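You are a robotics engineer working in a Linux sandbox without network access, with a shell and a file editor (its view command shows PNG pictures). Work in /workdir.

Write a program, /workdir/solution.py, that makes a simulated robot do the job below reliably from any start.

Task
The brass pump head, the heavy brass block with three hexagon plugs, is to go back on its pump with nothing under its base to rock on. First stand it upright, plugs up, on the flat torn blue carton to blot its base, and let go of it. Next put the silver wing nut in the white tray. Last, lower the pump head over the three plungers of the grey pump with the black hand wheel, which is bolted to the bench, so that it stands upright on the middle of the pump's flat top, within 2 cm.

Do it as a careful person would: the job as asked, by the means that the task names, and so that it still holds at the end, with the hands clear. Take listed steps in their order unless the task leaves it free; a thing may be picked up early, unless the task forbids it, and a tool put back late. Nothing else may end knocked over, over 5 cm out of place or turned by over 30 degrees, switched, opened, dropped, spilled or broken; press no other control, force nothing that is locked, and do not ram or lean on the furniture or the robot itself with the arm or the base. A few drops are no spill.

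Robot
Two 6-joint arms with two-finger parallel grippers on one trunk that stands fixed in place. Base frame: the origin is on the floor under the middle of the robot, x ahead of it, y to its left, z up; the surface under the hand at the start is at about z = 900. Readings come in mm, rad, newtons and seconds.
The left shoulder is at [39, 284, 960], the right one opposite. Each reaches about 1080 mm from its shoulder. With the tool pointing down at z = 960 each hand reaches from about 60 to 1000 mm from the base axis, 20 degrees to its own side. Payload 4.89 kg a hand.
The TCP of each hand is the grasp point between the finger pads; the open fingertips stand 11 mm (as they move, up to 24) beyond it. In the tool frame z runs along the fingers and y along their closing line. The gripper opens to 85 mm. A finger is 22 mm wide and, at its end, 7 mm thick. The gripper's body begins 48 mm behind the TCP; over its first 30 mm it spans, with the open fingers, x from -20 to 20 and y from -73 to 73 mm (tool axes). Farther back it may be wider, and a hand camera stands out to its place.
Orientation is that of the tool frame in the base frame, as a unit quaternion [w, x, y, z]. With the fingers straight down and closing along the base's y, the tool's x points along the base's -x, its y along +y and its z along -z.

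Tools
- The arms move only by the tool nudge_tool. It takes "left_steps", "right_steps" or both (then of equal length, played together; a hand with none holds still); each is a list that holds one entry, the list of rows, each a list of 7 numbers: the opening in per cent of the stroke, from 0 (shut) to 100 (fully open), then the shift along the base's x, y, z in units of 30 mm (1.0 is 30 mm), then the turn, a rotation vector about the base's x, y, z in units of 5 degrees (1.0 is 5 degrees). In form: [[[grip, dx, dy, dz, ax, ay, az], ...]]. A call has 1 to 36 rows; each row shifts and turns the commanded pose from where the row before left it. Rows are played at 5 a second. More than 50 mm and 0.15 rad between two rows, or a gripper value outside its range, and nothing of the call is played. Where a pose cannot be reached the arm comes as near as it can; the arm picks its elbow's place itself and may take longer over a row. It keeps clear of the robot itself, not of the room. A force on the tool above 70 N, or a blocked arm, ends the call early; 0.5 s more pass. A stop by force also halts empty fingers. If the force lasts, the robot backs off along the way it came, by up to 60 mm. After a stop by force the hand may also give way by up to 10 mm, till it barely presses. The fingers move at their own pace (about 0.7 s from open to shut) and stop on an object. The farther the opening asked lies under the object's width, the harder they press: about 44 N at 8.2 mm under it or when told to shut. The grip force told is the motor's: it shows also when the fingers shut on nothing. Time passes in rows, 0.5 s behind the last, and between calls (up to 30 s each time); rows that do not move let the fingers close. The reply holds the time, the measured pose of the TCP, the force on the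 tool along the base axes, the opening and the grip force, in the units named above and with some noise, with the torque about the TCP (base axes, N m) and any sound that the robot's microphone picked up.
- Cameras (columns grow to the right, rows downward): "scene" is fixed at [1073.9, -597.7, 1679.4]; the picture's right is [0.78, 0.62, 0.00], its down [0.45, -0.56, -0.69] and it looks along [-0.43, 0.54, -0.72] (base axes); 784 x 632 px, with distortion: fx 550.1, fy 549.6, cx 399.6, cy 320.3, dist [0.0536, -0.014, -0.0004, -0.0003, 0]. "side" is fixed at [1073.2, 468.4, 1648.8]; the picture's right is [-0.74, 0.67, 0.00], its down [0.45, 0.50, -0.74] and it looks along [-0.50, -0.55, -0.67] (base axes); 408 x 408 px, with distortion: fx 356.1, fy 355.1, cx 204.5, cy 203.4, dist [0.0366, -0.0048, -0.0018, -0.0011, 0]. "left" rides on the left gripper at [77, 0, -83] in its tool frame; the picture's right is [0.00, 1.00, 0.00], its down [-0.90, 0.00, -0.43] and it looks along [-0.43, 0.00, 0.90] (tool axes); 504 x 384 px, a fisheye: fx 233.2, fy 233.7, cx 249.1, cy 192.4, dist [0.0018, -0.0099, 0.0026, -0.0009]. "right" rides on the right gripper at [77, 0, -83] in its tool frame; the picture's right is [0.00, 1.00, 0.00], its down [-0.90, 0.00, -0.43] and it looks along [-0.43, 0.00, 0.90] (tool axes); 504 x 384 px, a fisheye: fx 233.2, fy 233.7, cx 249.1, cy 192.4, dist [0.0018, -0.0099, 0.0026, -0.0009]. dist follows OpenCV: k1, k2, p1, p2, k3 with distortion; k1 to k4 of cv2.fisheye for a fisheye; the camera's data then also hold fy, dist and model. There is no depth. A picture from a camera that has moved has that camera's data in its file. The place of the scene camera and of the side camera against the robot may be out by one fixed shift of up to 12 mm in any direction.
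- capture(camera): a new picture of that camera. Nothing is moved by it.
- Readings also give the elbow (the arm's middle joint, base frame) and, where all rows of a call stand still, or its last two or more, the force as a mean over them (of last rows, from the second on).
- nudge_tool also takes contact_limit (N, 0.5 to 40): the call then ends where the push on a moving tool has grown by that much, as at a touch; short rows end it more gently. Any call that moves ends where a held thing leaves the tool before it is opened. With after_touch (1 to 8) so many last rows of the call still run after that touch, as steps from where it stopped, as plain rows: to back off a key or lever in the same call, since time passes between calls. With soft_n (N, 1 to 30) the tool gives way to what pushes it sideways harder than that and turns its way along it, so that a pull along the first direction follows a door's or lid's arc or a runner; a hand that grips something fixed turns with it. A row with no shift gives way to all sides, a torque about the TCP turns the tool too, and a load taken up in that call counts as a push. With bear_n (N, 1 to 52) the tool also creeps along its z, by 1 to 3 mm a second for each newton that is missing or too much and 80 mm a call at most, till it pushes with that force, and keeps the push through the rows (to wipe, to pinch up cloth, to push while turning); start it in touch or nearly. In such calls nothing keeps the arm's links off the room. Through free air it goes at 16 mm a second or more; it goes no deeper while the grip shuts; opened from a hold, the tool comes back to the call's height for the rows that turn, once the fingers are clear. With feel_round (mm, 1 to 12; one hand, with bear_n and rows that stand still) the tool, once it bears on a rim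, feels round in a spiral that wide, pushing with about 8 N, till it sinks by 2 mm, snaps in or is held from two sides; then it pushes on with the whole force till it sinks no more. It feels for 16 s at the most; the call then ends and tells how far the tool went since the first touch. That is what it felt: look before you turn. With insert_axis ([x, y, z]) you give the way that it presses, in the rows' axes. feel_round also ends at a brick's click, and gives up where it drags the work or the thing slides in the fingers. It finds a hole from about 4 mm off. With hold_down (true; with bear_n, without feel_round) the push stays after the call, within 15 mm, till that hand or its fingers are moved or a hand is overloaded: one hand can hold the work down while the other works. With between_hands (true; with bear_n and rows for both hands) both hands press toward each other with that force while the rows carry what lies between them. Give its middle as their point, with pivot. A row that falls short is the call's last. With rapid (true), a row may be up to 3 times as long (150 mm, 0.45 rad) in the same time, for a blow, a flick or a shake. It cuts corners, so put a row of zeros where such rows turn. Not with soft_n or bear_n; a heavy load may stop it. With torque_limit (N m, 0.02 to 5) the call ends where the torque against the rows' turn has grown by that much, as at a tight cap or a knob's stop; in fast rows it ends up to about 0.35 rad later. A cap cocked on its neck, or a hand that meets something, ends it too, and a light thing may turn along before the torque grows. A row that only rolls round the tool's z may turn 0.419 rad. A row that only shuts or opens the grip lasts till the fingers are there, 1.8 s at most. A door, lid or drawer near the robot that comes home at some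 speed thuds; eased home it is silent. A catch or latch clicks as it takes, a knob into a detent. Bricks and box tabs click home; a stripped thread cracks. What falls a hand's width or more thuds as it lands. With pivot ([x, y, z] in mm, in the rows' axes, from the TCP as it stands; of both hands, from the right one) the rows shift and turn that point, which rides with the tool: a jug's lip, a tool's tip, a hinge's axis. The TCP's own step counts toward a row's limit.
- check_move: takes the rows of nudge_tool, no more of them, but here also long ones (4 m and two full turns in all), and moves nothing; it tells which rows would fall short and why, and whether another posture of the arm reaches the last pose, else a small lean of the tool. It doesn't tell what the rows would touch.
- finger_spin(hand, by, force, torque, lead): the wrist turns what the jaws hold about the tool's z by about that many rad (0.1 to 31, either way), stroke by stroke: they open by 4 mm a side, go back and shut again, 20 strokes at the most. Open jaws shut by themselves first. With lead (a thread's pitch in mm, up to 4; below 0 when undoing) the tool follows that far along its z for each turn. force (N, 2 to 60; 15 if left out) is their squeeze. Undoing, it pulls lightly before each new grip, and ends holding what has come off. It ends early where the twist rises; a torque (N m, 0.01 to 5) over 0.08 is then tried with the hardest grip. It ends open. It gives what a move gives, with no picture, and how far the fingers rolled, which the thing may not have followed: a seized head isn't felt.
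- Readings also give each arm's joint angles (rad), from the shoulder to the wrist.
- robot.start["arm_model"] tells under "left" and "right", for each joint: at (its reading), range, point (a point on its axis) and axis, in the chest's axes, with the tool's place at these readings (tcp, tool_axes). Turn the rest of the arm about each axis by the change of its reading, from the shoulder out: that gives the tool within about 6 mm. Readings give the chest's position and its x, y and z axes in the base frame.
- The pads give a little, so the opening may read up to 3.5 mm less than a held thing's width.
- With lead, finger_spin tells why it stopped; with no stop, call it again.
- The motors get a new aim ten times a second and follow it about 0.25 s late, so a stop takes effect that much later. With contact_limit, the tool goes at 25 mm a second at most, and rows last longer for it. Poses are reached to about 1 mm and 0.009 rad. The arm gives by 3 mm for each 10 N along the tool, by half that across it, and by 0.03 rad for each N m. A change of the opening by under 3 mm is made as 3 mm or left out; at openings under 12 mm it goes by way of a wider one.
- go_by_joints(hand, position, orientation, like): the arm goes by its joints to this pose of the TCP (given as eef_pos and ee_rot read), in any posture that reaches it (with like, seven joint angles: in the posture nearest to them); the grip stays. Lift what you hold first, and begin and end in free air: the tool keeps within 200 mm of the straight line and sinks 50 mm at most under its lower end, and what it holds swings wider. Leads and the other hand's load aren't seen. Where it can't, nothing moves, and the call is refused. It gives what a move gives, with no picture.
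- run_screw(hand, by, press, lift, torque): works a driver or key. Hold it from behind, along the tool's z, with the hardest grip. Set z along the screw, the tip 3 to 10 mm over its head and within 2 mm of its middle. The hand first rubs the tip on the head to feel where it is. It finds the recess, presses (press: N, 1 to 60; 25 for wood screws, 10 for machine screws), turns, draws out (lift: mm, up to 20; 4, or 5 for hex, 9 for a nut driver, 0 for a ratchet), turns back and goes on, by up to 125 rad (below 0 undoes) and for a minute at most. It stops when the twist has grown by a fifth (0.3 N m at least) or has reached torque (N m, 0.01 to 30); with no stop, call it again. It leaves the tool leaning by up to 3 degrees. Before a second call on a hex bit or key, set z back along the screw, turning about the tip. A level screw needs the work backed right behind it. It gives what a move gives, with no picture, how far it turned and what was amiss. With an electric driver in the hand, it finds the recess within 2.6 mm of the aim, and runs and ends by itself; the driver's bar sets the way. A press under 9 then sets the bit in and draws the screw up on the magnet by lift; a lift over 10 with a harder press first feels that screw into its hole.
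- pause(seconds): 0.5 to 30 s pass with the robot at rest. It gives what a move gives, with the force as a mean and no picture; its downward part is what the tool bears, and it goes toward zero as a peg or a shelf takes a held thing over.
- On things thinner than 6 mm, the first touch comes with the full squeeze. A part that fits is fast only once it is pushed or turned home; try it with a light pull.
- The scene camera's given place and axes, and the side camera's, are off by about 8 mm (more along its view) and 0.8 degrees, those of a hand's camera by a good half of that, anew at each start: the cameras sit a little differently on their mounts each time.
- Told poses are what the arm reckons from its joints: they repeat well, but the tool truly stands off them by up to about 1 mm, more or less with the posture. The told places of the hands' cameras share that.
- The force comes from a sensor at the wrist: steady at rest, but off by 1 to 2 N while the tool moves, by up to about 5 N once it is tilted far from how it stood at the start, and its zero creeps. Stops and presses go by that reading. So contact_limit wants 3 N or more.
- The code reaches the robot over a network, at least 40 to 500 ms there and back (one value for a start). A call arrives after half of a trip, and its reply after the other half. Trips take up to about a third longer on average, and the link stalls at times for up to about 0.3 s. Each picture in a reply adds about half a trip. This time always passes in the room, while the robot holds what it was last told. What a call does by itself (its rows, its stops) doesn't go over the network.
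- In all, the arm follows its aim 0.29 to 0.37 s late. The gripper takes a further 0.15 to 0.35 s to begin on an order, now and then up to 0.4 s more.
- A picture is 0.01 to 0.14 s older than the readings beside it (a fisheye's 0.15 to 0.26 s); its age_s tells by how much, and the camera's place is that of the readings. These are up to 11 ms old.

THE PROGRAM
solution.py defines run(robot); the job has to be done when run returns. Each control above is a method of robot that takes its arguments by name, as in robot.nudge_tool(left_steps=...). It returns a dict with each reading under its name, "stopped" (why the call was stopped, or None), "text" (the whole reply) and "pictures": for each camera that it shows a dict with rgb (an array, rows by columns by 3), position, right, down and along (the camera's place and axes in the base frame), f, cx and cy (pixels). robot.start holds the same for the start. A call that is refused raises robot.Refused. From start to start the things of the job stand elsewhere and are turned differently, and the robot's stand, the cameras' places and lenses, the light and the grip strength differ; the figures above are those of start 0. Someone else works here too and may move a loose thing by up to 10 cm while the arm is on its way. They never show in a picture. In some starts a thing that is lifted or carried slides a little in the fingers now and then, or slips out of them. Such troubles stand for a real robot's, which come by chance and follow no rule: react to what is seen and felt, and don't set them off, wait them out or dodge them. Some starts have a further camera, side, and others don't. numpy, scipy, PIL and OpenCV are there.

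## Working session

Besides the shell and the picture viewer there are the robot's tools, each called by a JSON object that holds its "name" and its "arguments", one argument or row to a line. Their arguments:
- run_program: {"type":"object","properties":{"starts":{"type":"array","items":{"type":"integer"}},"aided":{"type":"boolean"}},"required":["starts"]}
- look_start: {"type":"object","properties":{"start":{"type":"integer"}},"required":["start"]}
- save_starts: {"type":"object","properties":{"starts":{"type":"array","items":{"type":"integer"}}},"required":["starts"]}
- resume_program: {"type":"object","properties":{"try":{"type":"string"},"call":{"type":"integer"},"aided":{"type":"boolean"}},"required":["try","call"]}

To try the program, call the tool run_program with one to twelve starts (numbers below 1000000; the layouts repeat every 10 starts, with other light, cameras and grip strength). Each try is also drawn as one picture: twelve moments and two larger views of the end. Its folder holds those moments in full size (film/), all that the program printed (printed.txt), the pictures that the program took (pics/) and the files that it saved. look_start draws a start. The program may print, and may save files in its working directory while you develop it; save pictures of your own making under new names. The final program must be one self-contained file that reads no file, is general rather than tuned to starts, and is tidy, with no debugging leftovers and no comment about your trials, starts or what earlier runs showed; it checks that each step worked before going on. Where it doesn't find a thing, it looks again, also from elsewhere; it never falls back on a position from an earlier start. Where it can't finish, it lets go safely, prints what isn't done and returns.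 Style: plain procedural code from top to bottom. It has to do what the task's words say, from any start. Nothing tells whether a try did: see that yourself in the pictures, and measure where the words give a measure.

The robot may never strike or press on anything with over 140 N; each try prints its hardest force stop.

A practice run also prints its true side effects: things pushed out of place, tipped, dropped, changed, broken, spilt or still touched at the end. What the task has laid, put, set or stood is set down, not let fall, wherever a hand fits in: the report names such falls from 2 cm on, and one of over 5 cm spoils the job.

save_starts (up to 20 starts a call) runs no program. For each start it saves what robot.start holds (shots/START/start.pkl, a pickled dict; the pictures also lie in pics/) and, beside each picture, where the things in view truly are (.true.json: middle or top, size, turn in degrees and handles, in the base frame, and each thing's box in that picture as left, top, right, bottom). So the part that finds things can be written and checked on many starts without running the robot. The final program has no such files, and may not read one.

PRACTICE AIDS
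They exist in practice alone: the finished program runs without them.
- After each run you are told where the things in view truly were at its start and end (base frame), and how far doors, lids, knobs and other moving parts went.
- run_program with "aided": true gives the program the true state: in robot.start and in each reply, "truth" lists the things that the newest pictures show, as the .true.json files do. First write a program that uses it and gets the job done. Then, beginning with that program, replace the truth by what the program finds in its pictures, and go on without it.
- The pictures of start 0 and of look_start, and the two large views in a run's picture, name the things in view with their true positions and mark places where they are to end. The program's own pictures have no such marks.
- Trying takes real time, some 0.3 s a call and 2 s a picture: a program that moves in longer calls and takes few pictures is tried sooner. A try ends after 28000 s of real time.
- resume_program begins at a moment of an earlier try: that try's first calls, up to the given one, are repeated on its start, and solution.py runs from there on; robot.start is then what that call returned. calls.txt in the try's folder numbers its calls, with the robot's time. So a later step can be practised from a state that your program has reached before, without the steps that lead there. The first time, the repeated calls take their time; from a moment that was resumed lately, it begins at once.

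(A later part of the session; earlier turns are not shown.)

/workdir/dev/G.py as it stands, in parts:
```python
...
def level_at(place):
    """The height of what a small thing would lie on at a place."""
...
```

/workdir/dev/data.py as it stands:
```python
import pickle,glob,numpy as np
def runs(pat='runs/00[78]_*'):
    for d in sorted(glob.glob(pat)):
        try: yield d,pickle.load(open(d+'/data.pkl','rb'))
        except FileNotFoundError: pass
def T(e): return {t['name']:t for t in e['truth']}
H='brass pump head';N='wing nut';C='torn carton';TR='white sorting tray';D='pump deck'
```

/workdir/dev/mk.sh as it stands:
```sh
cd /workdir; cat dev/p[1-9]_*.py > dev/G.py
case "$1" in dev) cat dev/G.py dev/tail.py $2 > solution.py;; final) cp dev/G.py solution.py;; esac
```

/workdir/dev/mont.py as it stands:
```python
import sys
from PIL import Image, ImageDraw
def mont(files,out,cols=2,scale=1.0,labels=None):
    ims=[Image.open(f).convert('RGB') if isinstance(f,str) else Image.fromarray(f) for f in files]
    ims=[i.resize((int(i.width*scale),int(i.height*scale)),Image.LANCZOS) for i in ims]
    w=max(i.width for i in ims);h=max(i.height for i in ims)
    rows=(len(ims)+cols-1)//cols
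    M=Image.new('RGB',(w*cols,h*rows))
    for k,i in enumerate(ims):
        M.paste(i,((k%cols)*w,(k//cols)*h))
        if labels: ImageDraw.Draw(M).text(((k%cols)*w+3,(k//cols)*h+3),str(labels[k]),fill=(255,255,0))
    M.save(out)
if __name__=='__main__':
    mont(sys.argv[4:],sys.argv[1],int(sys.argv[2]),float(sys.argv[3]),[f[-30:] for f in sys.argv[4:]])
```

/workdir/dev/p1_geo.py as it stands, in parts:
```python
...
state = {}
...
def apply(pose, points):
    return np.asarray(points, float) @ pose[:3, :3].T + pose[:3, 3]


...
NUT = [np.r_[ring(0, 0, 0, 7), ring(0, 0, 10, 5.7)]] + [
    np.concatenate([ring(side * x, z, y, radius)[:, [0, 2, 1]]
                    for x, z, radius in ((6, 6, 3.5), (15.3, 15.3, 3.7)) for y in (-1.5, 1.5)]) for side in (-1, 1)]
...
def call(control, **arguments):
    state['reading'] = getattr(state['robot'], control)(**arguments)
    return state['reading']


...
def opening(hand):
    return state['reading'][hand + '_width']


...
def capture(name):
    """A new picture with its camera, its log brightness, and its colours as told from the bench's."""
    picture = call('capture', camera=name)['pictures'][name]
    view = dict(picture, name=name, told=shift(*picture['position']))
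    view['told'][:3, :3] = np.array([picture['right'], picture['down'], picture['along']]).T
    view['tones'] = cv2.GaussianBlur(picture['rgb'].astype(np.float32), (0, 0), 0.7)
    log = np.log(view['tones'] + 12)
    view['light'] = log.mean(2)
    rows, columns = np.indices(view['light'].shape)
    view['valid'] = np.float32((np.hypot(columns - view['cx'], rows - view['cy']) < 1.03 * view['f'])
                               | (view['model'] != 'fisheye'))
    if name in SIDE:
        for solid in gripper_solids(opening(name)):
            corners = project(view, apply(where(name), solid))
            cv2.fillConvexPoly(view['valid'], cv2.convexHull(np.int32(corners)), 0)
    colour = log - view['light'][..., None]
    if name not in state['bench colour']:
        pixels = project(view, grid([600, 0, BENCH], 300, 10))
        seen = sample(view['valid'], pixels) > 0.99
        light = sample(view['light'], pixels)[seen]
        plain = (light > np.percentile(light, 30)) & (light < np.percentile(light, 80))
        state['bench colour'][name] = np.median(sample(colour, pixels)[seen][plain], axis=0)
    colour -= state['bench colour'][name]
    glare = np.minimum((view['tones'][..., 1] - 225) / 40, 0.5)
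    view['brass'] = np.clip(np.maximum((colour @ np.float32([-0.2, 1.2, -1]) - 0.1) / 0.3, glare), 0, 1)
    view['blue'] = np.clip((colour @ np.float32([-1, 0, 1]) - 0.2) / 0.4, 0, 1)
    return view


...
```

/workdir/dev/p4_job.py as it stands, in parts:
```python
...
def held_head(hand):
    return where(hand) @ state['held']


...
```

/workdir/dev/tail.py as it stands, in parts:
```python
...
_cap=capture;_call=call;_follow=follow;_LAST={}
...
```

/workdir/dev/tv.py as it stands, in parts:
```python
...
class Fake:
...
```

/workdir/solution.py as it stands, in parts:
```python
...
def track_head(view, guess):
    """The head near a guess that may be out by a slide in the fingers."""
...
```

```bash
cd /workdir && cat dev/p4_job.py; cat dev/tail.py; cat dev/tv.py
```

```text
# ---------------------------------------------------------------- handling the head
# state['head'] is its pose while it stands; state['held'] is its pose in the tool's axes while it is held.

def strain(hand, grip, head):
    """How awkward it is to take or leave the head at a pose with a grip (the tool in the head's axes)."""
    pose = head @ grip
    if not (reachable(hand, pose) and reachable(hand, raised(pose, 55))):
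        return np.inf
    for beside, under in itertools.islice(gaps(apply(pose, hand_points(62))), len(PUMP_BOXES)):
        if np.any((beside < 8) & (under > 0) & (apart(head, state['pump']) > 20)):
            return np.inf
    return abs(twist(hand, pose)) / 10


def plan_head(head, targets):
    """The easiest (cost, hand, grip, target) for moving the head to one of the (cost, pose) targets."""
    plans = [(np.inf, None, None, None)]
    for hand, heading, lean in itertools.product(SIDE, (0, 180), range(0, 50, 5)):
        grip = tool([0, 0, 53], heading, lean)
        taking = strain(hand, grip, head) + abs(lean - 10)
        if taking < np.inf:
            plans += [(taking + cost + strain(hand, grip, target), hand, grip, target) for cost, target in targets]
    return min(plans, key=lambda plan: plan[0])


def deck_targets():
    return [(0, state['pump']), (60, state['pump'] @ turn('z', 180))]


def carton_targets():
    """Ways to stand the head along the carton, each with the cost of taking it on to the pump."""
    targets = [(askew, state['carton'] @ turn('z', askew + end)) for askew in (0, -15, 15) for end in (0, 180)]
    return [(abs(askew) + min(plan_head(pose, deck_targets())[0], 200), pose) for askew, pose in targets]


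def held_head(hand):
    return where(hand) @ state['held']


def still_held(hand):
    """Whether the head is still in the fingers; if so, measure how it lies in them now."""
    if opening(hand) > 12:
        state['view'] = capture(hand)
    if opening(hand) <= 12:
        print('The pump head slipped out of the fingers.')
        state['head'] = placed([*held_head(hand)[:2, 3], level_at(held_head(hand)[:3, 3])], yaw_of(held_head(hand)))
        del state['held']
        return False
    score, head = track_head(state['view'], held_head(hand))
    if score > 0.55:
        state['held'] = np.linalg.inv(where(hand)) @ head
    return True


def steer_head(hand, poses, step, **limits):
    """Take the held head through poses; true if it is still held at the end."""
    free = follow(hand, [pose @ np.linalg.inv(state['held']) for pose in poses], step, **limits)
    if not still_held(hand):
        return False
    if not free and not limits:
        raise RuntimeError('the pump head met something on its way')
    return True


def hover_over_head(hand, grip):
    """Look at the standing head from just above the grip; true if it is there."""
    score, head = track_head(capture(hand), state['head'])
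    if score > 0.62:
        state['head'] = head
    return score > 0.62


def pick_head(hand, grip):
    """Take the head by its middle tower and lift it; true if it is held."""
    use(hand)
    travel(hand, raised(state['head'] @ grip, 55), 62)
    if not hover_over_head(hand, grip):
        return False
    grasp = state['head'] @ grip
    if follow(hand, [raised(grasp, 50)]) and follow(hand, [grasp], 5, contact_limit=12):
        set_fingers(hand, 0)
        score, head = track_head(capture(hand), state['head'])
        if score > 0.55 and 20 < opening(hand) < 30:
            state['held'] = np.linalg.inv(where(hand)) @ head
            del state['head']
            return steer_head(hand, [head @ shift(0, 0, 32)], 8)
        set_fingers(hand, 62)
    follow(hand, [raised(grasp, 55)], 12)
    return False


def carry_head(hand, target):
    """Carry the head to just above a target, checking the grip on the way; true if it is still held."""
    held = state['held']
    path = [pose @ held for pose in route(hand, target @ np.linalg.inv(held), apply(held, HEAD_BASE), 42, 20)]
    legs = np.array_split(path, len(path) // 9 + 1)
    return all(steer_head(hand, leg, 25) for leg in legs)


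def lower_head(hand, target):
    """Line the head up over the target and lower it till it bears; true if it is still held."""
    follow(hand, [raised(target, held_head(hand)[2, 3] - target[2, 3]) @ np.linalg.inv(state['held'])], 8)
    return steer_head(hand, [raised(target, -16)], 2, contact_limit=10)


def release_head(hand):
    """Open, rise, and look; true if the head stands where it was left."""
    state['head'] = held_head(hand)
    del state['held']
    set_fingers(hand, 62)
    follow(hand, [raised(where(hand), 55)], 12)
    state['view'] = capture(hand)
    score, head = track_head(state['view'], state['head'])
    if score > 0.6:
        state['head'] = head
    return score > 0.6


def put_head_back(hand, origin):
    if carry_head(hand, origin) and lower_head(hand, origin):
        release_head(hand)


def take_head(targets):
    """Find the head and plan its move: (hand, grip, target)."""
    state['head'] = find('pump head', state.get('head'))
    cost, *plan = plan_head(state['head'], targets)
    if cost == np.inf:
        raise RuntimeError('no grip on the pump head is in reach of both places')
    return plan


# ---------------------------------------------------------------- the three steps

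def glimpse_carton(hand, target):
    """Hold the head beside the carton to see where that lies now; true if it was seen."""
    sides = [target @ shift(0, side, 0) for side in (-85, 85)]
    for stop in sorted(sides, key=lambda pose: apart(pose, held_head(hand)) + pose[0, 3]):
        if not carry_head(hand, stop):
            return False
        score, carton = best_of(spot_carton(state['view'], target[:3, 3], 130))
        if score > 0.5:
            state['carton'] = carton
            return True
    return False


def stands_on_carton():
    """Whether the head is upright at the carton's height, with the blue hidden under it."""
    head = state['head']
    showing = np.mean(face(state['view'], 'blue', head, 182, 108) > 0.3) * 182 * 108
    return 7 < head[2, 3] - BENCH < 24 and tilt_of(head) < 10 and showing < 1500


def blot_head():
    state['carton'] = find('carton')
    for _ in range(8):
        hand, grip, target = take_head(carton_targets())
        origin = state['head']
        if not pick_head(hand, grip):
            continue
        seen = glimpse_carton(hand, target)
        if 'held' not in state:
            continue
        grip = np.linalg.inv(state['held'])
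        cost, target = min(((cost + strain(hand, grip, pose) + abs(wrapped(yaw_of(pose) - yaw_of(target))), pose)
                            for cost, pose in carton_targets()), key=lambda item: item[0])
        if not seen or cost == np.inf:
            put_head_back(hand, origin)
            state['carton'] = find('carton', state['carton'])
        elif carry_head(hand, target) and lower_head(hand, target) and release_head(hand) and stands_on_carton():
            return
    raise RuntimeError('the pump head would not stay on the carton')


def plan_nut(nut):
    """The easiest grasp of the nut, across its hub or over its wing tips: (hand, grasp, width, lean)."""
    floor = apply(nut, np.concatenate(NUT))[:, 2].min()
    plans = []
    for hand, heading, lean in itertools.product(SIDE, range(0, 360, 45), range(0, 45, 10)):
        cost, width, middle = {0: (0, 30, 8), 90: (20, 50, 14)}.get(heading % 180, (45, 44, 10))
        tips = [*apply(nut, [0, 0, middle])[:2], floor + 2.5 + 11 * np.sin(np.radians(lean))]
        grasp = tool(tips, yaw_of(nut) + heading, lean) @ shift(0, 0, -23.5)
        points = apply(grasp, np.r_[hand_points(width), hand_points(width - 16)])
        if (reachable(hand, grasp) and reachable(hand, raised(grasp, 50))
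                and not any(np.any((beside < 3) & (under > 0)) for beside, under in gaps(points))):
            over_tray = tray_pose(hand, lean)
            cost += 2 * lean + abs(twist(hand, grasp)) / 10 + 100 * (not reachable(hand, over_tray))
            plans.append((-cost - abs(180 - tilt_of(over_tray) - lean), (hand, grasp, width, lean)))
    if not plans:
        raise RuntimeError('the wing nut lies out of the fingers\' reach')
    return best_of(plans)[1]


def tray_pose(hand, lean):
    """The tool with its fingertips 40 mm over the tray's middle, leaning no more than it has to."""
    middle = state['tray'][:3, 3] + 40 * UP
    poses = [tool(middle, azimuth(hand, middle), angle) @ shift(0, 0, -23.5) for angle in range(lean, 55, 5)]
    return next((pose for pose in poses if reachable(hand, raised(pose, 15))), poses[-1])


def move_nut(nut):
    """Try to take the nut to the tray; gives whether it was set down, and where it was last."""
    hand, grasp, width, lean = plan_nut(nut)
    use(hand)
    travel(hand, raised(grasp, 45), width)
    if follow(hand, [raised(grasp, 30)], 15) and follow(hand, [grasp], 3, contact_limit=5) or where(hand)[2, 3] < grasp[2, 3] + 3:
        set_fingers(hand, 0)
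    held = np.linalg.inv(grasp) @ nut
    load = apply(held, np.concatenate(NUT))
    going = follow(hand, [raised(grasp, 30)], 8) and 2 < opening(hand) < width - 5
    for _ in range(4):
        going = going and follow(hand, route(hand, tray_pose(hand, lean), load, 34, 10), 25) and opening(hand) > 2
        if not going:
            print('The wing nut is not in the fingers.')
            return False, where(hand) @ held
        aimed = state['tray']
        score, tray = best_of(spot_tray(capture(hand), aimed[:3, 3], 130))
        if score < 0.6:
            follow(hand, [passable(hand, viewpoint(hand, aimed[:3, 3], 230, 0), load, 60, 20)], 20)
            score, tray = best_of(spot_tray(capture(hand), aimed[:3, 3], 150))
        elif apart(tray, aimed) < 8:
            break
        if score > 0.55:
            state['tray'] = tray
    follow(hand, [raised(where(hand), -45)], 2, contact_limit=5)
    set_down, last = opening(hand) > 2, where(hand) @ held
    set_fingers(hand, opening(hand) + 12)
    follow(hand, [raised(where(hand), 45)], 12)
    return set_down, last


def in_tray(nut):
    return np.all(np.abs(apply(np.linalg.inv(state['tray']) @ nut, [0, 0, 8])) < [50, 35, 20])


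def put_nut_away():
    state['tray'] = find('tray')
    before = survey(0)
    nut = find_nut(state['pump'], before)
    for _ in range(8):
        if nut is None:
            raise RuntimeError('the wing nut was not found')
        if in_tray(nut):
            return
        set_down, last = move_nut(nut)
        state['tray'] = find('tray', state['tray'])
        nut = look_for_nut(last[:3, 3], 25) if set_down else None
        if nut is None:
            nut = find_nut(last, before)
    raise RuntimeError('the wing nut would not stay in the fingers')


def sight_deck(hand, grip, target):
    """The target as this hand sees it in the posture in which it will bring the head."""
    use(hand)
    travel(hand, raised(target @ grip, 55))
    score, deck = fit([capture(hand)], pump_features, target, [3, 3, 2, 0.1, 0.1, 1], (5, 3, 2))
    return placed(deck[:3, 3], yaw_of(deck)) if score > 0.45 and apart(deck, target) < 5 else target


def seated(head, deck, lean):
    return apart(head, deck) < 4.5 and head[2, 3] - deck[2, 3] < 3 and tilt_of(head) < lean


def lower_onto_plungers(hand, deck):
    """Lower the head till it sits flat on the deck, trying again a little aside if it catches."""
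    for x, y in ((0, 0), (0, 0), (2, 0), (-2, 0), (0, 2), (0, -2)):
        if not lower_head(hand, deck @ shift(x, y, 0)):
            return False
        head = held_head(hand)
        if seated(head, deck, 3):
            return True
        print(f'The pump head caught {head[2, 3] - deck[2, 3]:.0f} mm above the deck.')
        if not steer_head(hand, [raised(head, 10)], 5):
            return False
    return False


def seat_head():
    for _ in range(8):
        hand, grip, target = take_head(deck_targets())
        origin = state['head']
        deck = sight_deck(hand, grip, target) if apart(origin, target) > 110 else target
        if pick_head(hand, grip) and carry_head(hand, deck) and lower_onto_plungers(hand, deck):
            if release_head(hand) and seated(state['head'], deck, 2.5):
                return
        elif 'held' in state and steer_head(hand, [raised(held_head(hand), 30)], 8):
            put_head_back(hand, origin if apart(origin, target) > 110 else state['carton'])
    raise RuntimeError('the pump head would not seat on the pump')


def let_go():
    """Set down whatever a hand still holds, open it and rise."""
    for hand in SIDE:
        if state['grip'][hand] == 0 and opening(hand) > 2:
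            follow(hand, [raised(where(hand), -160)], 5, contact_limit=8)
            set_fingers(hand, opening(hand) + 25)
            follow(hand, [raised(where(hand), 60)], 12)


def run(robot):
    state.clear()
    state.update({'robot': robot, 'reading': robot.start, 'mount': {}, 'bench colour': {},
                  'grip': dict.fromkeys(SIDE, 100)})
    steps = [('blotting the pump head on the carton', blot_head),
             ('putting the wing nut in the tray', put_nut_away),
             ('seating the pump head on the pump', seat_head)]
    try:
        survey(0)
        state['pump'] = find_pump()
        state['clutter'] = clutter_map(state['survey'][:2])
        while steps:
            steps[0][1]()
            print('Done:', steps.pop(0)[0])
    except (RuntimeError, robot.Refused) as trouble:
        print(f'Stopped, as {trouble}. Not done:', '; '.join(name for name, _ in steps))
        let_go()
    for hand in SIDE:
        park(hand)


# ================= development log (not part of the final program) =================
import time as _time, pickle as _pickle, traceback as _tb
_LOG=[];_VIEWS=[]
np.set_printoptions(precision=1,suppress=True,linewidth=200)
def _fmt(x):
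    if isinstance(x,np.ndarray) and x.shape==(4,4): return f'<{x[0,3]:.1f} {x[1,3]:.1f} {x[2,3]:.1f} y{yaw_of(x):.1f} t{tilt_of(x):.1f}>'
    if isinstance(x,np.ndarray): return str(x) if x.size<8 else f'arr{x.shape}'
    if isinstance(x,dict): return 'view#%s'%x.get('n')
    if isinstance(x,(list,tuple)): return '('+', '.join(_fmt(y) for y in x[:5])+')'
    if isinstance(x,(float,np.floating)): return f'{x:.2f}'
    return str(x)
def _log(s): _LOG.append(f"{state['reading']['time']:6.1f} {s}")
def _wrap(name,args=True):
    f=globals()[name]
    def g(*a,**k):
        t=_time.process_time();r=f(*a,**k)
        q=sorted(r,key=lambda i:-i[0])[:3] if name.startswith('spot_') else r
        _log(f"{name}{_fmt(a) if args else ''} -> {_fmt(q)} [{_time.process_time()-t:.1f}]");return r
    globals()[name]=g
for _n in 'spot_pump spot_carton spot_tray spot_head spot_nut track_head sight_pump find pick_head carry_head lower_head release_head take_head plan_nut move_nut sight_deck seated stands_on_carton detour look_for_nut in_tray'.split(): _wrap(_n)
for _n in 'calibrate newcomers'.split(): _wrap(_n,False)
SPOTTERS={k:(globals()[f.__name__],s) for k,(f,s) in SPOTTERS.items()}
_cap=capture;_call=call;_follow=follow;_LAST={}
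def capture(name):
    v=_cap(name);v['n']=len(_VIEWS);r=state['reading']
    _VIEWS.append(dict(cam=name,tag='',pic=r['pictures'][name],truth=r.get('truth',[]),read={k:x for k,x in r.items() if k not in('pictures','truth','text')},mount=dict(state['mount'])))
    for t in r.get('truth',[]):
        if t['name'] in('brass pump head','wing nut','torn carton','white sorting tray') and _LAST.get(t['name'])!=t:
            _LAST[t['name']]=t;_log(f"   TRUE {t['name']} {t['centre']} y{t['yaw']} t{t['tilt']}")
    return v
def follow(hand,poses,*a,**k):
    r=_follow(hand,poses,*a,**k);e=np.linalg.norm(where(hand)[:3,3]-poses[-1][:3,3]);R=state['reading']
    if not r or e>2.5: _log(f"   follow {hand} {_fmt(where(hand))} off {e:.1f} w {opening(hand)} F {R[hand+'_contact_force']} {R['stopped']}")
    return r
_run=run
def run(robot):
    try: _run(robot)
    except Exception: print(_tb.format_exc())
    finally:
        _log('mount '+str(state['mount'])+' cpu %.0f'%_time.process_time())
        open('log.txt','w').write('\n'.join(_LOG)+'\n')
        _pickle.dump(dict(views=_VIEWS,state={k:state.get(k) for k in('pump','tray','carton','clutter','mount','bench colour')}),open('views.pkl','wb'))
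"""test helpers: build views from the recorded data"""
import sys,time; sys.path.insert(0,'dev')
from data import *
from mont import mont
np.set_printoptions(precision=2, suppress=True, linewidth=200)
def reset(G,L):
    G.state.clear();G.state.update({'mount':{n:np.zeros(6) for n in('left','right','scene','side')},'bench colour':{}})
    for e in L[1:3]: V(G,e)
class Fake:
    def capture(s,camera): return dict(s.e['read'],pictures={camera:s.e['pic']})
def V(G,e):
    f=Fake();f.e=e;G.state['robot']=f;return G.capture(e['cam'])
def joined(f): return lambda v,p:np.concatenate([r for r,_ in f(v,p)])
def draw(G,view,rim,pose,size=200,zoom=3,marks=None):
    import cv2
    im=cv2.resize(view['rgb'],None,fx=zoom,fy=zoom,interpolation=cv2.INTER_CUBIC)
    px,n=G.edge_pixels(view,rim,pose)
    for a in px: cv2.circle(im,tuple(np.int32((a+.5)*zoom)),1,(0,80,255),-1)
    if marks is not None:
        for a in marks[:,3:5]: cv2.circle(im,tuple(np.int32((a+.5)*zoom)),1,(255,0,0),-1)
    im=np.pad(im,((size,size),(size,size),(0,0)))
    c=np.int32(((px.min(0)+px.max(0))/2*zoom).clip(0,np.array(view['rgb'].shape[1::-1])*zoom))+size
    return im[c[1]-size:c[1]+size,c[0]-size:c[0]+size]
```

```bash
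cd /workdir && python - <<'E'
import re
p='dev/p1_geo.py';s=open(p).read()
s=s.replace("picture = call('capture', camera=name)['pictures'][name]","picture = state['robot'].capture(camera=name)['pictures'][name]")
open(p,'w').write(s)
p='dev/tail.py';s=open(p).read()
s=s.replace("v=_cap(name);v['n']=len(_VIEWS);r=state['reading']","v=_cap(name);v['n']=len(_VIEWS);r=state['robot'].last")
s=s.replace("read={k:x for k,x in r.items() if k not in('pictures','truth','text')}","read={k:x for k,x in state['reading'].items() if k not in('pictures','truth','text','arm_model')}")
s=s.replace("""_run=run
def run(robot):
    try: _run(robot)""","""class _Proxy:
    def __init__(s,r): s.r=r
    def __getattr__(s,k): return getattr(s.r,k)
    def capture(s,**k): s.last=s.r.capture(**k);return s.last
_run=run
def run(robot):
    try: _run(_Proxy(robot))""")
open(p,'w').write(s)
p='dev/tv.py';s=open(p).read()
s=s.replace("f=Fake();f.e=e;G.state['robot']=f;return","f=Fake();f.e=e;G.state['robot']=f;G.state['reading']=e['read'];return")
open(p,'w').write(s)
p='dev/p4_job.py';s=open(p).read()
s=s.replace("""    if opening(hand) > 12:
        state['view'] = capture(hand)
    if opening(hand) <= 12:
""","""    if state['reading']['stopped']:
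        call('pause', seconds=0.8)
    if opening(hand) < 12:
""").replace("""    score, head = track_head(state['view'], held_head(hand))
    if score > 0.55:""","""    state['view'] = capture(hand)
    score, head = track_head(state['view'], held_head(hand))
    if score > 0.55:""")
open(p,'w').write(s)
E
sh dev/mk.sh dev; python -c "import ast;ast.parse(open('solution.py').read())"
```

```text
(no output)
```

{"name": "run_program", "arguments": {
  "starts": [0],
  "aided": true
}}

```text
start 0: the program ran to its end; ended at 184 s after 68 calls; force stops 0; side effects: none; picture: runs/010_start0/film.png
truly, at the start (base frame, mm): brass pump head middle [550.0, 150.0, 924.0], turned -90.0 degrees; torn carton middle [860.0, -331.0, 908.0], turned -4.0 degrees; wing nut middle [799.0, 107.0, 992.0], turned -90.0 degrees; white sorting tray middle [425.0, -48.0, 909.0], turned -169.0 degrees; pump deck top [790.0, 160.0, 982.0], turned -90.0 degrees; valve plug middle [550.0, 180.0, 951.0], turned -90.0 degrees; valve plug middle [550.0, 150.0, 951.0], turned -90.0 degrees; water seal middle [680.0, -281.0, 902.0], turned 10.0 degrees; valve plug middle [550.0, 120.0, 951.0], turned -90.0 degrees; scuffed brass spacer middle [701.0, -250.0, 904.0], turned -70.0 degrees; water seal middle [699.0, -292.0, 902.0], turned -50.0 degrees; large o-ring middle [669.0, -136.0, 901.0], turned 20.0 degrees; oil seal middle [720.0, -223.0, 902.0], turned -90.0 degrees; clean brass spacer middle [728.0, -277.0, 904.0], turned -12.0 degrees; water seal middle [725.0, -303.0, 902.0], turned -90.0 degrees; large o-ring middle [677.0, -113.0, 902.0], turned -70.0 degrees
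truly, at the end (base frame, mm): brass pump head middle [854.0, -336.0, 936.0], turned -96.0 degrees; torn carton middle [860.0, -331.0, 907.0], turned -4.0 degrees; wing nut middle [799.0, 107.0, 992.0], turned -90.0 degrees; white sorting tray middle [425.0, -48.0, 909.0], turned -169.0 degrees; pump deck top [790.0, 160.0, 982.0], turned -90.0 degrees; shop rag middle [449.0, 679.0, 914.0], its own corners [[465.0, 745.0, 901.0], [487.0, 596.0, 903.0], [424.0, 612.0, 917.0], [423.0, 714.0, 901.0]], 42% lying open
truly, parts that move: left pump plunger slides from -4 (shut) to 4 (open) mm: -0 at the start, -0 to -0 on the way, -0 at the end; middle pump plunger slides from -4 (shut) to 4 (open) mm: 3.5 at the start, 3.5 to 3.5 on the way, 3.5 at the end; right pump plunger slides from -4 (shut) to 4 (open) mm: -3.5 at the start, -3.5 to -3.5 on the way, -3.5 at the end; pump hand wheel turns from 0 (shut) to 360 (open) degrees: 0 at the start, 0 to 0 on the way, 0 at the end; torn carton flap turns from 0 (shut) to 120 (open) degrees: 2.4 at the start, 2.4 to 3.1 on the way, 2.6 at the end
Done: blotting the pump head on the carton
Stopped, as the wing nut lies out of the fingers' reach. Not done: putting the wing nut in the tray; seating the pump head on the pump
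```

```bash
cd /workdir && cut -c1-230 runs/010_start0/log.txt
```

```text
   5.5    TRUE brass pump head [550.0, 150.0, 924.0] y-90.0 t0
   5.5    TRUE torn carton [860.0, -331.0, 908.0] y-4.0 t1
   5.5    TRUE wing nut [799.0, 107.0, 992.0] y-90.0 t0
   5.5    TRUE white sorting tray [425.0, -48.0, 909.0] y-169.0 t0
   5.5 spot_pump(view#0, [650.   0. 900.], 480) -> ((0.62, <794.0 162.0 982.0 y90.0 t0.0>), (0.60, <731.0 165.0 982.0 y90.0 t0.0>), (0.50, <731.0 189.0 982.0 y90.0 t0.0>)) [1.4]
   5.5 spot_pump(view#1, [650.   0. 900.], 480) -> ((0.48, <788.0 171.0 982.0 y90.0 t0.0>), (0.43, <416.0 12.0 982.0 y90.0 t0.0>), (0.40, <416.0 90.0 982.0 y90.0 t0.0>)) [1.4]
   5.5 spot_pump(view#2, [650.   0. 900.], 480) -> ((0.60, <794.0 192.0 982.0 y90.0 t0.0>), (0.40, <170.0 378.0 982.0 y132.0 t0.0>), (0.39, <794.0 135.0 982.0 y90.0 t0.0>)) [1.4]
   5.5 spot_pump(view#3, [650.   0. 900.], 480) -> ((0.65, <785.0 153.0 982.0 y90.0 t0.0>), (0.48, <845.0 165.0 982.0 y90.0 t0.0>), (0.44, <785.0 123.0 982.0 y90.0 t0.0>)) [1.4]
  20.5 sight_pump(view#4, <794.0 162.0 982.0 y90.0 t0.0>) -> (0.83, <793.2 160.6 985.2 y90.2 t0.7>) [0.4]
  25.0 sight_pump(view#5, <793.2 160.6 982.0 y90.2 t0.0>) -> (0.84, <791.3 156.8 984.3 y90.2 t1.0>) [0.3]
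  31.8 sight_pump(view#6, <791.3 156.8 982.0 y90.2 t0.0>) -> (0.89, <790.0 162.8 984.6 y90.1 t0.8>) [0.4]
  47.9 sight_pump(view#7, <790.0 162.8 982.0 y90.1 t0.0>) -> (0.79, <784.5 154.7 986.4 y90.6 t0.3>) [0.5]
  50.9 sight_pump(view#8, <784.5 154.7 982.0 y90.6 t0.0>) -> (0.77, <781.8 158.3 985.6 y90.7 t0.6>) [0.6]
  54.8 sight_pump(view#9, <781.8 158.3 982.0 y90.7 t0.0>) -> (0.81, <787.6 152.8 986.0 y90.5 t0.3>) [0.5]
  54.8 calibrate -> <790.2 159.8 982.0 y90.4 t0.0> [0.5]
  54.8 spot_carton(view#0, [650.   0. 900.], 480) -> ((0.51, <852.5 -325.0 911.0 y84.0 t0.0>), (0.24, <825.0 -345.0 911.0 y172.0 t0.0>), (0.00, <912.5 -330.0 911.0 y84.0 t0.0>)) [1.8]
  54.8 spot_carton(view#1, [650.   0. 900.], 480) -> ((0.60, <850.0 -332.5 911.0 y84.0 t0.0>), (0.46, <845.0 -365.0 911.0 y84.0 t0.0>), (0.00, <907.5 -340.0 911.0 y84.0 t0.0>)) [1.9]
  54.8 spot_carton(view#2, [650.   0. 900.], 480) -> ((0.75, <852.5 -317.5 911.0 y84.0 t0.0>), (0.47, <850.0 -342.5 911.0 y84.0 t0.0>), (0.40, <857.5 -282.5 911.0 y84.0 t0.0>)) [1.8]
  54.8 spot_carton(view#3, [650.   0. 900.], 480) -> ((0.55, <847.5 -345.0 911.0 y84.0 t0.0>), (0.00, <972.5 185.0 911.0 y92.0 t0.0>), (0.00, <997.5 160.0 911.0 y0.0 t0.0>)) [1.6]
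  68.3 spot_carton(view#10, [ 852.5 -325.   911. ], 130) -> ((0.65, <850.0 -335.0 911.0 y84.0 t0.0>), (0.41, <847.5 -365.0 911.0 y88.0 t0.0>), (0.28, <827.5 -315.0 911.0 y176.0 t0.0>)) [0.1]
  68.3 find(carton) -> <850.0 -335.0 911.0 y84.0 t0.0> [7.2]
  68.3 spot_head(view#0, [650.   0. 900.], 480) -> ((0.88, <551.6 148.0 897.4 y90.5 t2.2>)) [0.5]
  68.3 spot_head(view#1, [650.   0. 900.], 480) -> ((0.86, <546.9 149.7 900.6 y90.0 t0.8>), (0.85, <546.9 149.7 900.6 y90.0 t0.9>)) [0.8]
  68.3 spot_head(view#2, [650.   0. 900.], 480) -> ((0.89, <559.3 175.2 913.2 y-91.3 t1.6>), (0.89, <559.7 174.5 913.8 y-91.3 t1.6>)) [0.7]
  68.3 spot_head(view#3, [650.   0. 900.], 480) -> ((0.73, <527.4 132.4 887.3 y91.0 t9.1>), (0.72, <528.4 133.3 889.0 y91.0 t9.1>), (0.40, <969.0 199.5 912.0 y91.7 t5.6>)) [1.1]
  83.5 spot_head(view#11, [551.6 148.  897.4], 130) -> ((0.85, <550.8 149.6 899.5 y90.3 t0.6>), (0.84, <550.8 149.6 899.5 y90.3 t0.6>)) [0.6]
  83.5 find(pump head, None) -> <550.8 149.6 899.5 y90.3 t0.6> [3.7]
  83.5 take_head(((37.98, <850.0 -335.0 911.0 y84.0 t0.0>), (40.40, <850.0 -335.0 911.0 y-96.0 t0.0>), (51.48, <850.0 -335.0 911.0 y69.0 t0.0>), (111.48, <850.0 -335.0 911.0 y-111.0 t0.0>), (54.48, <850.0 -335.0 911.0 y99.0 t0.0>)
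  98.2 track_head(view#12, <550.8 149.6 899.5 y90.3 t0.6>) -> (0.84, <550.5 151.2 899.0 y90.3 t0.6>) [0.4]
 105.3 track_head(view#13, <550.5 151.2 899.0 y90.3 t0.6>) -> (0.77, <550.4 150.0 899.9 y90.2 t0.2>) [0.4]
 107.8    TRUE brass pump head [551.0, 150.0, 955.0] y-90.0 t0
 107.8 track_head(view#14, <551.2 149.6 930.9 y90.2 t0.2>) -> (0.80, <551.5 150.0 930.7 y89.9 t0.7>) [0.3]
 107.8 pick_head(right, <0.0 0.0 53.0 y180.0 t170.0>) -> True [1.3]
 107.8 detour([550.7 150.3], [ 765.4 -325.7], 57) -> (630.70, -365.70) [0.0]
 111.0    TRUE brass pump head [576.0, -14.0, 967.0] y-91.0 t1
 111.0 track_head(view#15, <576.4 -13.7 942.5 y88.6 t0.5>) -> (0.73, <575.7 -13.8 943.0 y88.8 t0.5>) [0.4]
 114.1    TRUE brass pump head [601.0, -178.0, 966.0] y-93.0 t0
 114.1 track_head(view#16, <601.4 -177.9 942.7 y86.9 t0.3>) -> (0.71, <601.5 -178.1 942.6 y86.9 t0.7>) [0.5]
 117.3    TRUE brass pump head [628.0, -342.0, 966.0] y-94.0 t1
 117.3 track_head(view#17, <627.8 -340.7 942.5 y85.8 t0.3>) -> (0.76, <627.3 -341.0 942.2 y86.0 t0.8>) [0.3]
 120.2    TRUE brass pump head [765.0, -327.0, 965.0] y-96.0 t1
 120.2 track_head(view#18, <764.6 -326.3 941.1 y83.8 t0.2>) -> (0.72, <765.0 -325.9 941.6 y83.8 t0.4>) [0.4]
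 120.2 carry_head(right, <765.5 -326.1 911.0 y84.0 t0.0>) -> True [1.7]
 120.2 spot_carton(view#18, [ 850. -335.  911.], 130) -> ((0.74, <852.5 -335.0 911.0 y84.0 t0.0>), (0.42, <847.5 -360.0 911.0 y84.0 t0.0>), (0.38, <857.5 -302.5 911.0 y84.0 t0.0>)) [0.1]
 120.2 detour([ 764.5 -325.8], [ 852.  -334.6], 57) -> [ 808.3 -330.2] [0.0]
 123.2    TRUE brass pump head [853.0, -336.0, 966.0] y-96.0 t1
 123.2 track_head(view#19, <852.6 -335.1 942.1 y83.9 t0.2>) -> (0.79, <852.8 -335.1 941.8 y83.9 t0.4>) [0.4]
 123.2 carry_head(right, <852.5 -335.0 911.0 y84.0 t0.0>) -> True [0.5]
 129.5    follow right <852.6 -334.9 966.9 y-95.6 t169.6> off 18.5 w 25.6 F [0.0, -1.3, -9.0] stopped in row 18 (right hand): the force on the tool changed by as much as was asked; the commanded pose now lies on the row's line, as
 130.9    TRUE brass pump head [853.0, -335.0, 938.0] y-96.0 t3
 130.9    TRUE torn carton [860.0, -331.0, 908.0] y-4.0 t1
 130.9 track_head(view#20, <853.0 -335.3 913.8 y84.3 t0.1>) -> (0.74, <852.4 -334.2 914.4 y84.3 t2.4>) [0.4]
 130.9 lower_head(right, <852.5 -335.0 911.0 y84.0 t0.0>) -> True [0.4]
 135.8    TRUE brass pump head [854.0, -336.0, 936.0] y-96.0 t4
 135.8    TRUE torn carton [860.0, -331.0, 907.0] y-4.0 t0
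 135.8 track_head(view#21, <852.4 -334.2 914.4 y84.3 t2.4>) -> (0.88, <852.5 -333.3 911.8 y84.5 t4.5>) [0.3]
 135.8 release_head(right) -> True [0.4]
 135.8 stands_on_carton() -> True [0.0]
 135.8 spot_tray(view#0, [650.   0. 900.], 480) -> ((0.88, <427.9 -48.5 898.5 y11.9 t0.1>), (0.75, <983.7 193.1 901.5 y90.9 t0.1>), (0.42, <758.0 200.2 901.6 y90.1 t0.1>)) [2.0]
 135.8 spot_tray(view#1, [650.   0. 900.], 480) -> ((0.85, <424.4 -50.7 899.6 y11.2 t0.1>), (0.40, <850.0 -331.6 899.1 y83.4 t0.0>), (0.29, <755.7 190.6 900.8 y90.2 t0.1>)) [2.0]
 135.8 spot_tray(view#2, [650.   0. 900.], 480) -> ((0.86, <425.7 -17.3 900.0 y10.6 t0.0>), (0.69, <992.7 218.4 900.8 y88.9 t0.0>), (0.53, <993.4 237.8 900.1 y87.8 t0.0>)) [2.0]
 135.8 spot_tray(view#3, [650.   0. 900.], 480) -> ((0.82, <418.6 -59.1 900.0 y11.3 t0.1>), (0.66, <973.3 185.7 900.9 y91.6 t0.0>), (0.54, <893.8 166.0 899.4 y90.5 t0.0>)) [1.8]
 150.2 spot_tray(view#22, [427.9 -48.5 898.5], 130) -> ((0.87, <423.8 -46.4 896.1 y11.2 t0.0>), (0.57, <314.1 36.5 898.1 y90.4 t0.0>), (0.55, <315.2 -156.4 897.5 y90.4 t0.0>)) [0.2]
 150.2 find(tray) -> <423.8 -46.4 896.1 y11.2 t0.0> [8.0]
 174.9 spot_nut((view#27, view#28, view#29), [790.2 159.8 982. ], 66) -> ((0.82, <800.0 107.1 979.8 y91.8 t4.7>), (0.52, <795.2 112.2 991.7 y-165.2 t111.4>), (0.47, <791.1 128.4 983.7 y60.5 t3.6>)) [2.6]
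 174.9 look_for_nut([790.2 159.8 982. ], 66) -> <800.0 107.1 979.8 y91.8 t4.7> [2.8]
 174.9 in_tray(<800.0 107.1 979.8 y91.8 t4.7>) -> False [0.0]
 184.1 mount {'left': array([ 0.2, -2.3,  2.1,  0.3, -0.6, -0.3]), 'right': array([0.2, 3.7, 8.3, 0.3, 0. , 0.3])} cpu 37
```

View /workdir/runs/010_start0/film.png

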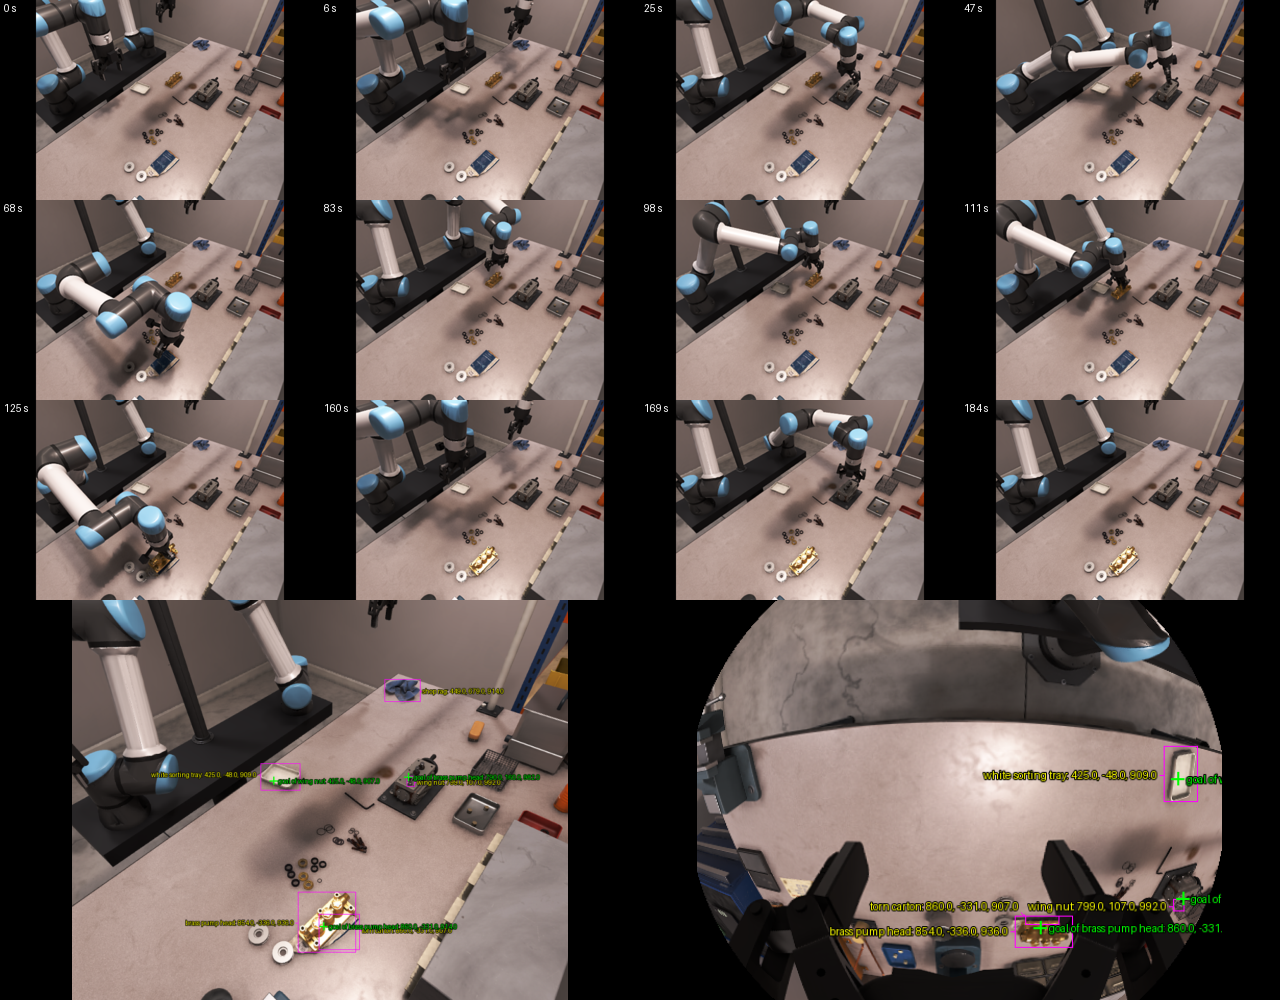

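```bash
cd /workdir && python - <<'E'
p='dev/p4_job.py';s=open(p).read()
s=s.replace("    floor = apply(nut, np.concatenate(NUT))[:, 2].min()\n","    floor = max(level_at(nut[:3, 3]), apply(nut, np.concatenate(NUT))[:, 2].min() - 2)\n")
open(p,'w').write(s)
E
sh dev/mk.sh dev; cat runs/010_start0/calls.txt | cut -c1-110 | sed -n 1,80p | awk 'NR%4==0'
```

```text
4 5.9 s capture
8 20.5 s nudge_tool
12 31.8 s nudge_tool
16 47.9 s nudge_tool
20 54.8 s nudge_tool
24 78.0 s nudge_tool
28 98.2 s nudge_tool
32 105.3 s nudge_tool
36 111.0 s nudge_tool
40 117.3 s nudge_tool
44 123.2 s nudge_tool
48 130.9 s pause
52 136.0 s capture
56 159.5 s nudge_tool
60 160.5 s capture
64 171.8 s nudge_tool
68 184.1 s nudge_tool
```

{"name": "run_program", "arguments": {
  "starts": [0],
  "aided": true
}}

```text
start 0: the program ran to its end; ended at 299 s after 117 calls; force stops 0; side effects: none; picture: runs/011_start0/film.png
truly, at the start (base frame, mm): brass pump head middle [550.0, 150.0, 924.0], turned -90.0 degrees; torn carton middle [860.0, -331.0, 908.0], turned -4.0 degrees; wing nut middle [799.0, 107.0, 992.0], turned -90.0 degrees; white sorting tray middle [425.0, -48.0, 909.0], turned -169.0 degrees; pump deck top [790.0, 160.0, 982.0], turned -90.0 degrees; valve plug middle [550.0, 180.0, 951.0], turned -90.0 degrees; valve plug middle [550.0, 150.0, 951.0], turned -90.0 degrees; water seal middle [680.0, -281.0, 902.0], turned 10.0 degrees; valve plug middle [550.0, 120.0, 951.0], turned -90.0 degrees; scuffed brass spacer middle [701.0, -250.0, 904.0], turned -70.0 degrees; water seal middle [699.0, -292.0, 902.0], turned -50.0 degrees; large o-ring middle [669.0, -136.0, 901.0], turned 20.0 degrees; oil seal middle [720.0, -223.0, 902.0], turned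 -90.0 degrees; clean brass spacer middle [728.0, -277.0, 904.0], turned -12.0 degrees; water seal middle [725.0, -303.0, 902.0], turned -90.0 degrees; large o-ring middle [677.0, -113.0, 902.0], turned -70.0 degrees
truly, at the end (base frame, mm): brass pump head middle [791.0, 161.0, 1006.0], turned -90.0 degrees; torn carton middle [860.0, -330.0, 908.0], turned -4.0 degrees; wing nut middle [425.0, -48.0, 914.0], turned -51.0 degrees; white sorting tray middle [425.0, -48.0, 909.0], turned -169.0 degrees; pump deck top [790.0, 160.0, 982.0], turned -90.0 degrees; shop rag middle [449.0, 679.0, 914.0], its own corners [[465.0, 745.0, 901.0], [487.0, 596.0, 903.0], [424.0, 612.0, 917.0], [423.0, 714.0, 901.0]], 42% lying open
truly, parts that move: left pump plunger slides from -4 (shut) to 4 (open) mm: -0 at the start, -0 to -0 on the way, -0 at the end; middle pump plunger slides from -4 (shut) to 4 (open) mm: 3.5 at the start, 3.5 to 3.5 on the way, 3.5 at the end; right pump plunger slides from -4 (shut) to 4 (open) mm: -3.5 at the start, -3.5 to -3.5 on the way, -3.5 at the end; pump hand wheel turns from 0 (shut) to 360 (open) degrees: 0 at the start, 0 to 0 on the way, 0 at the end; torn carton flap turns from 0 (shut) to 120 (open) degrees: 2.4 at the start, 2.4 to 2.9 on the way, 2.4 at the end
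Done: blotting the pump head on the carton
Done: putting the wing nut in the tray
Done: seating the pump head on the pump
```

```bash
cd /workdir && awk '$1>170' runs/011_start0/log.txt | cut -c1-200; sh dev/mk.sh final; cp solution.py dev/v1_final.py
```

```text
 172.1 spot_nut((view#27, view#28, view#29), [790.2 159.8 982. ], 66) -> ((0.74, <799.0 107.0 981.3 y95.1 t2.0>), (0.52, <790.8 128.9 984.8 y86.9 t2.4>), (0.48, <754.4 117.3 981.5 y108.2 t4.1>)) [2.7]
 172.1 look_for_nut([790.2 159.8 982. ], 66) -> <799.0 107.0 981.3 y95.1 t2.0> [2.9]
 172.1 in_tray(<799.0 107.0 981.3 y95.1 t2.0>) -> False [0.0]
 172.1 plan_nut(<799.0 107.0 981.3 y95.1 t2.0>) -> (left, <798.7 106.9 1008.0 y95.1 t180.0>, 30, 0) [0.1]
 189.2 detour([799.1 107.5], [424.1 -46.5], 34) -> (754.08, -11.54) [0.0]
 195.1    TRUE wing nut [425.0, -47.0, 945.0] y-51.0 t1
 195.1 spot_tray(view#30, [424.1 -46.5 895.7], 130) -> ((0.32, <394.9 -113.7 899.2 y92.7 t0.0>), (0.26, <308.2 -69.4 900.6 y90.2 t0.0>), (0.19, <409.5 -51.2 900.3 y4.0 t0.0>)) [0.2]
 197.4    TRUE wing nut [428.0, -52.0, 1006.0] y-51.0 t15
 197.4 spot_tray(view#31, [424.1 -46.5 895.7], 150) -> ((0.81, <424.1 -48.0 897.3 y11.0 t0.0>), (0.59, <314.1 94.8 902.2 y90.2 t0.0>), (0.48, <315.3 -106.5 902.4 y90.2 t0.0>)) [0.2]
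 197.4 detour([430.  -55.2], [424.1 -48. ], 34) -> [427.1 -51.6] [0.0]
 199.9    TRUE wing nut [425.0, -48.0, 945.0] y-51.0 t0
 199.9 spot_tray(view#32, [424.1 -48.  897.3], 130) -> ((0.66, <424.8 -48.2 898.9 y11.3 t0.0>), (0.27, <409.9 -50.3 901.4 y5.0 t0.0>), (0.24, <314.5 -70.6 900.9 y90.2 t0.0>)) [0.3]
 205.0    follow left <424.7 -48.4 929.2 y127.9 t179.8> off 13.8 w 12.5 F [0.3, 0.2, 1.2] stopped in row 19 (left hand): the force on the tool changed by as much as was asked; the commanded pose now l
 208.7 move_nut(<799.0 107.0 981.3 y95.1 t2.0>) -> (True, <425.0 -48.2 902.5 y127.9 t2.1>) [1.1]
 221.5    TRUE wing nut [425.0, -48.0, 914.0] y-51.0 t0
 221.5 spot_tray(view#33, [424.1 -48.  897.3], 130) -> ((0.80, <424.4 -46.5 896.1 y11.1 t0.0>), (0.54, <314.6 45.2 901.4 y90.5 t0.0>), (0.51, <315.4 -129.4 900.2 y90.7 t0.0>)) [0.3]
 221.5 find(tray, <424.1 -48.0 897.3 y11.0 t0.0>) -> <424.4 -46.5 896.1 y11.1 t0.0> [0.4]
 231.0 spot_nut((view#34, view#35, view#36), [425.  -48.2 900.1], 25) -> ((0.63, <425.5 -48.5 899.9 y131.4 t3.5>), (0.46, <425.3 -48.3 908.7 y85.1 t116.4>), (0.42, <415.3 -41.8 899.7 y117.7 t1.9>)) [2
 231.0 look_for_nut([425.  -48.2 902.5], 25) -> <425.5 -48.5 899.9 y131.4 t3.5> [2.2]
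 231.0 in_tray(<425.5 -48.5 899.9 y131.4 t3.5>) -> True [0.0]
 239.2 spot_head(view#37, [ 850.  -333.6  912.1], 130) -> ((0.77, <850.9 -334.6 913.0 y84.1 t3.0>), (0.76, <851.0 -334.5 913.1 y84.1 t3.3>)) [0.6]
 239.2 find(pump head, <850.0 -333.6 912.1 y84.1 t4.4>) -> <850.9 -334.6 913.0 y84.1 t3.0> [0.7]
 239.2 take_head(((0, <790.2 159.8 982.0 y90.4 t0.0>), (60, <790.2 159.8 982.0 y-89.6 t0.0>))) -> (right, <0.0 0.0 53.0 y180.0 t145.0>, <790.2 159.8 982.0 y90.4 t0.0>) [0.7]
 245.6 sight_deck(right, <0.0 0.0 53.0 y180.0 t145.0>, <790.2 159.8 982.0 y90.4 t0.0>) -> <790.9 160.4 981.7 y90.3 t0.0> [0.2]
 252.1 track_head(view#39, <850.9 -334.6 913.0 y84.1 t3.0>) -> (0.84, <850.7 -334.3 912.9 y84.0 t3.9>) [0.3]
 259.4    TRUE brass pump head [852.0, -336.0, 937.0] y-96.0 t4
 259.4 track_head(view#40, <850.7 -334.3 912.9 y84.0 t3.9>) -> (0.77, <850.7 -334.5 913.1 y83.9 t4.1>) [0.3]
 262.0    TRUE brass pump head [854.0, -339.0, 968.0] y-96.0 t4
 262.0    TRUE torn carton [860.0, -330.0, 908.0] y-4.0 t1
 262.0 track_head(view#41, <853.0 -337.6 944.2 y83.9 t4.0>) -> (0.74, <852.8 -337.5 944.2 y83.8 t4.0>) [0.3]
 262.0 pick_head(right, <0.0 0.0 53.0 y180.0 t145.0>) -> True [1.1]
 262.0 detour([ 855.  -339.4], [790.7 161.4], 52) -> (845.66, 20.60) [0.0]
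 265.2    TRUE brass pump head [850.0, -176.0, 969.0] y-94.0 t3
 265.2 track_head(view#42, <849.5 -175.8 945.3 y85.7 t2.5>) -> (0.73, <849.5 -175.6 945.4 y85.8 t2.5>) [0.4]
 268.9    TRUE brass pump head [845.0, 9.0, 1024.0] y-92.0 t2
 268.9 track_head(view#43, <845.3 9.4 1000.0 y88.3 t1.4>) -> (0.70, <845.5 9.2 1000.3 y88.3 t1.3>) [2.1]
 273.9    TRUE brass pump head [790.0, 160.0, 1054.0] y-90.0 t0
 273.9 track_head(view#44, <790.8 160.3 1030.4 y90.2 t0.1>) -> (0.74, <790.6 160.0 1030.1 y90.2 t0.1>) [0.4]
 273.9 carry_head(right, <790.9 160.4 981.7 y90.3 t0.0>) -> True [3.0]
 282.0    follow right <790.5 160.3 1035.7 y-89.4 t144.8> off 16.4 w 25.2 F [-1.7, -1.7, -6.9] stopped in row 28 (right hand): the force on the tool changed by as much as was asked; the commanded pose
 283.5    TRUE brass pump head [791.0, 161.0, 1006.0] y-90.0 t0
 283.5 track_head(view#45, <790.9 159.9 982.3 y90.1 t0.2>) -> (0.79, <791.4 160.5 982.3 y90.1 t0.3>) [0.4]
 283.5 lower_head(right, <790.9 160.4 981.7 y90.3 t0.0>) -> True [0.4]
 283.5 seated(<791.4 160.5 982.3 y90.1 t0.3>, <790.9 160.4 981.7 y90.3 t0.0>, 3) -> True [0.0]
 288.4 track_head(view#46, <791.4 160.5 982.3 y90.1 t0.3>) -> (0.82, <791.5 160.9 981.9 y90.2 t0.3>) [0.3]
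 288.4 release_head(right) -> True [0.4]
 288.4 seated(<791.5 160.9 981.9 y90.2 t0.3>, <790.9 160.4 981.7 y90.3 t0.0>, 2.50) -> True [0.0]
 298.4 mount {'left': array([ 0.3, -2.3,  1.9,  0.2, -0.6, -0.3]), 'right': array([0. , 3.6, 8.2, 0.3, 0.1, 0.3])} cpu 44
```

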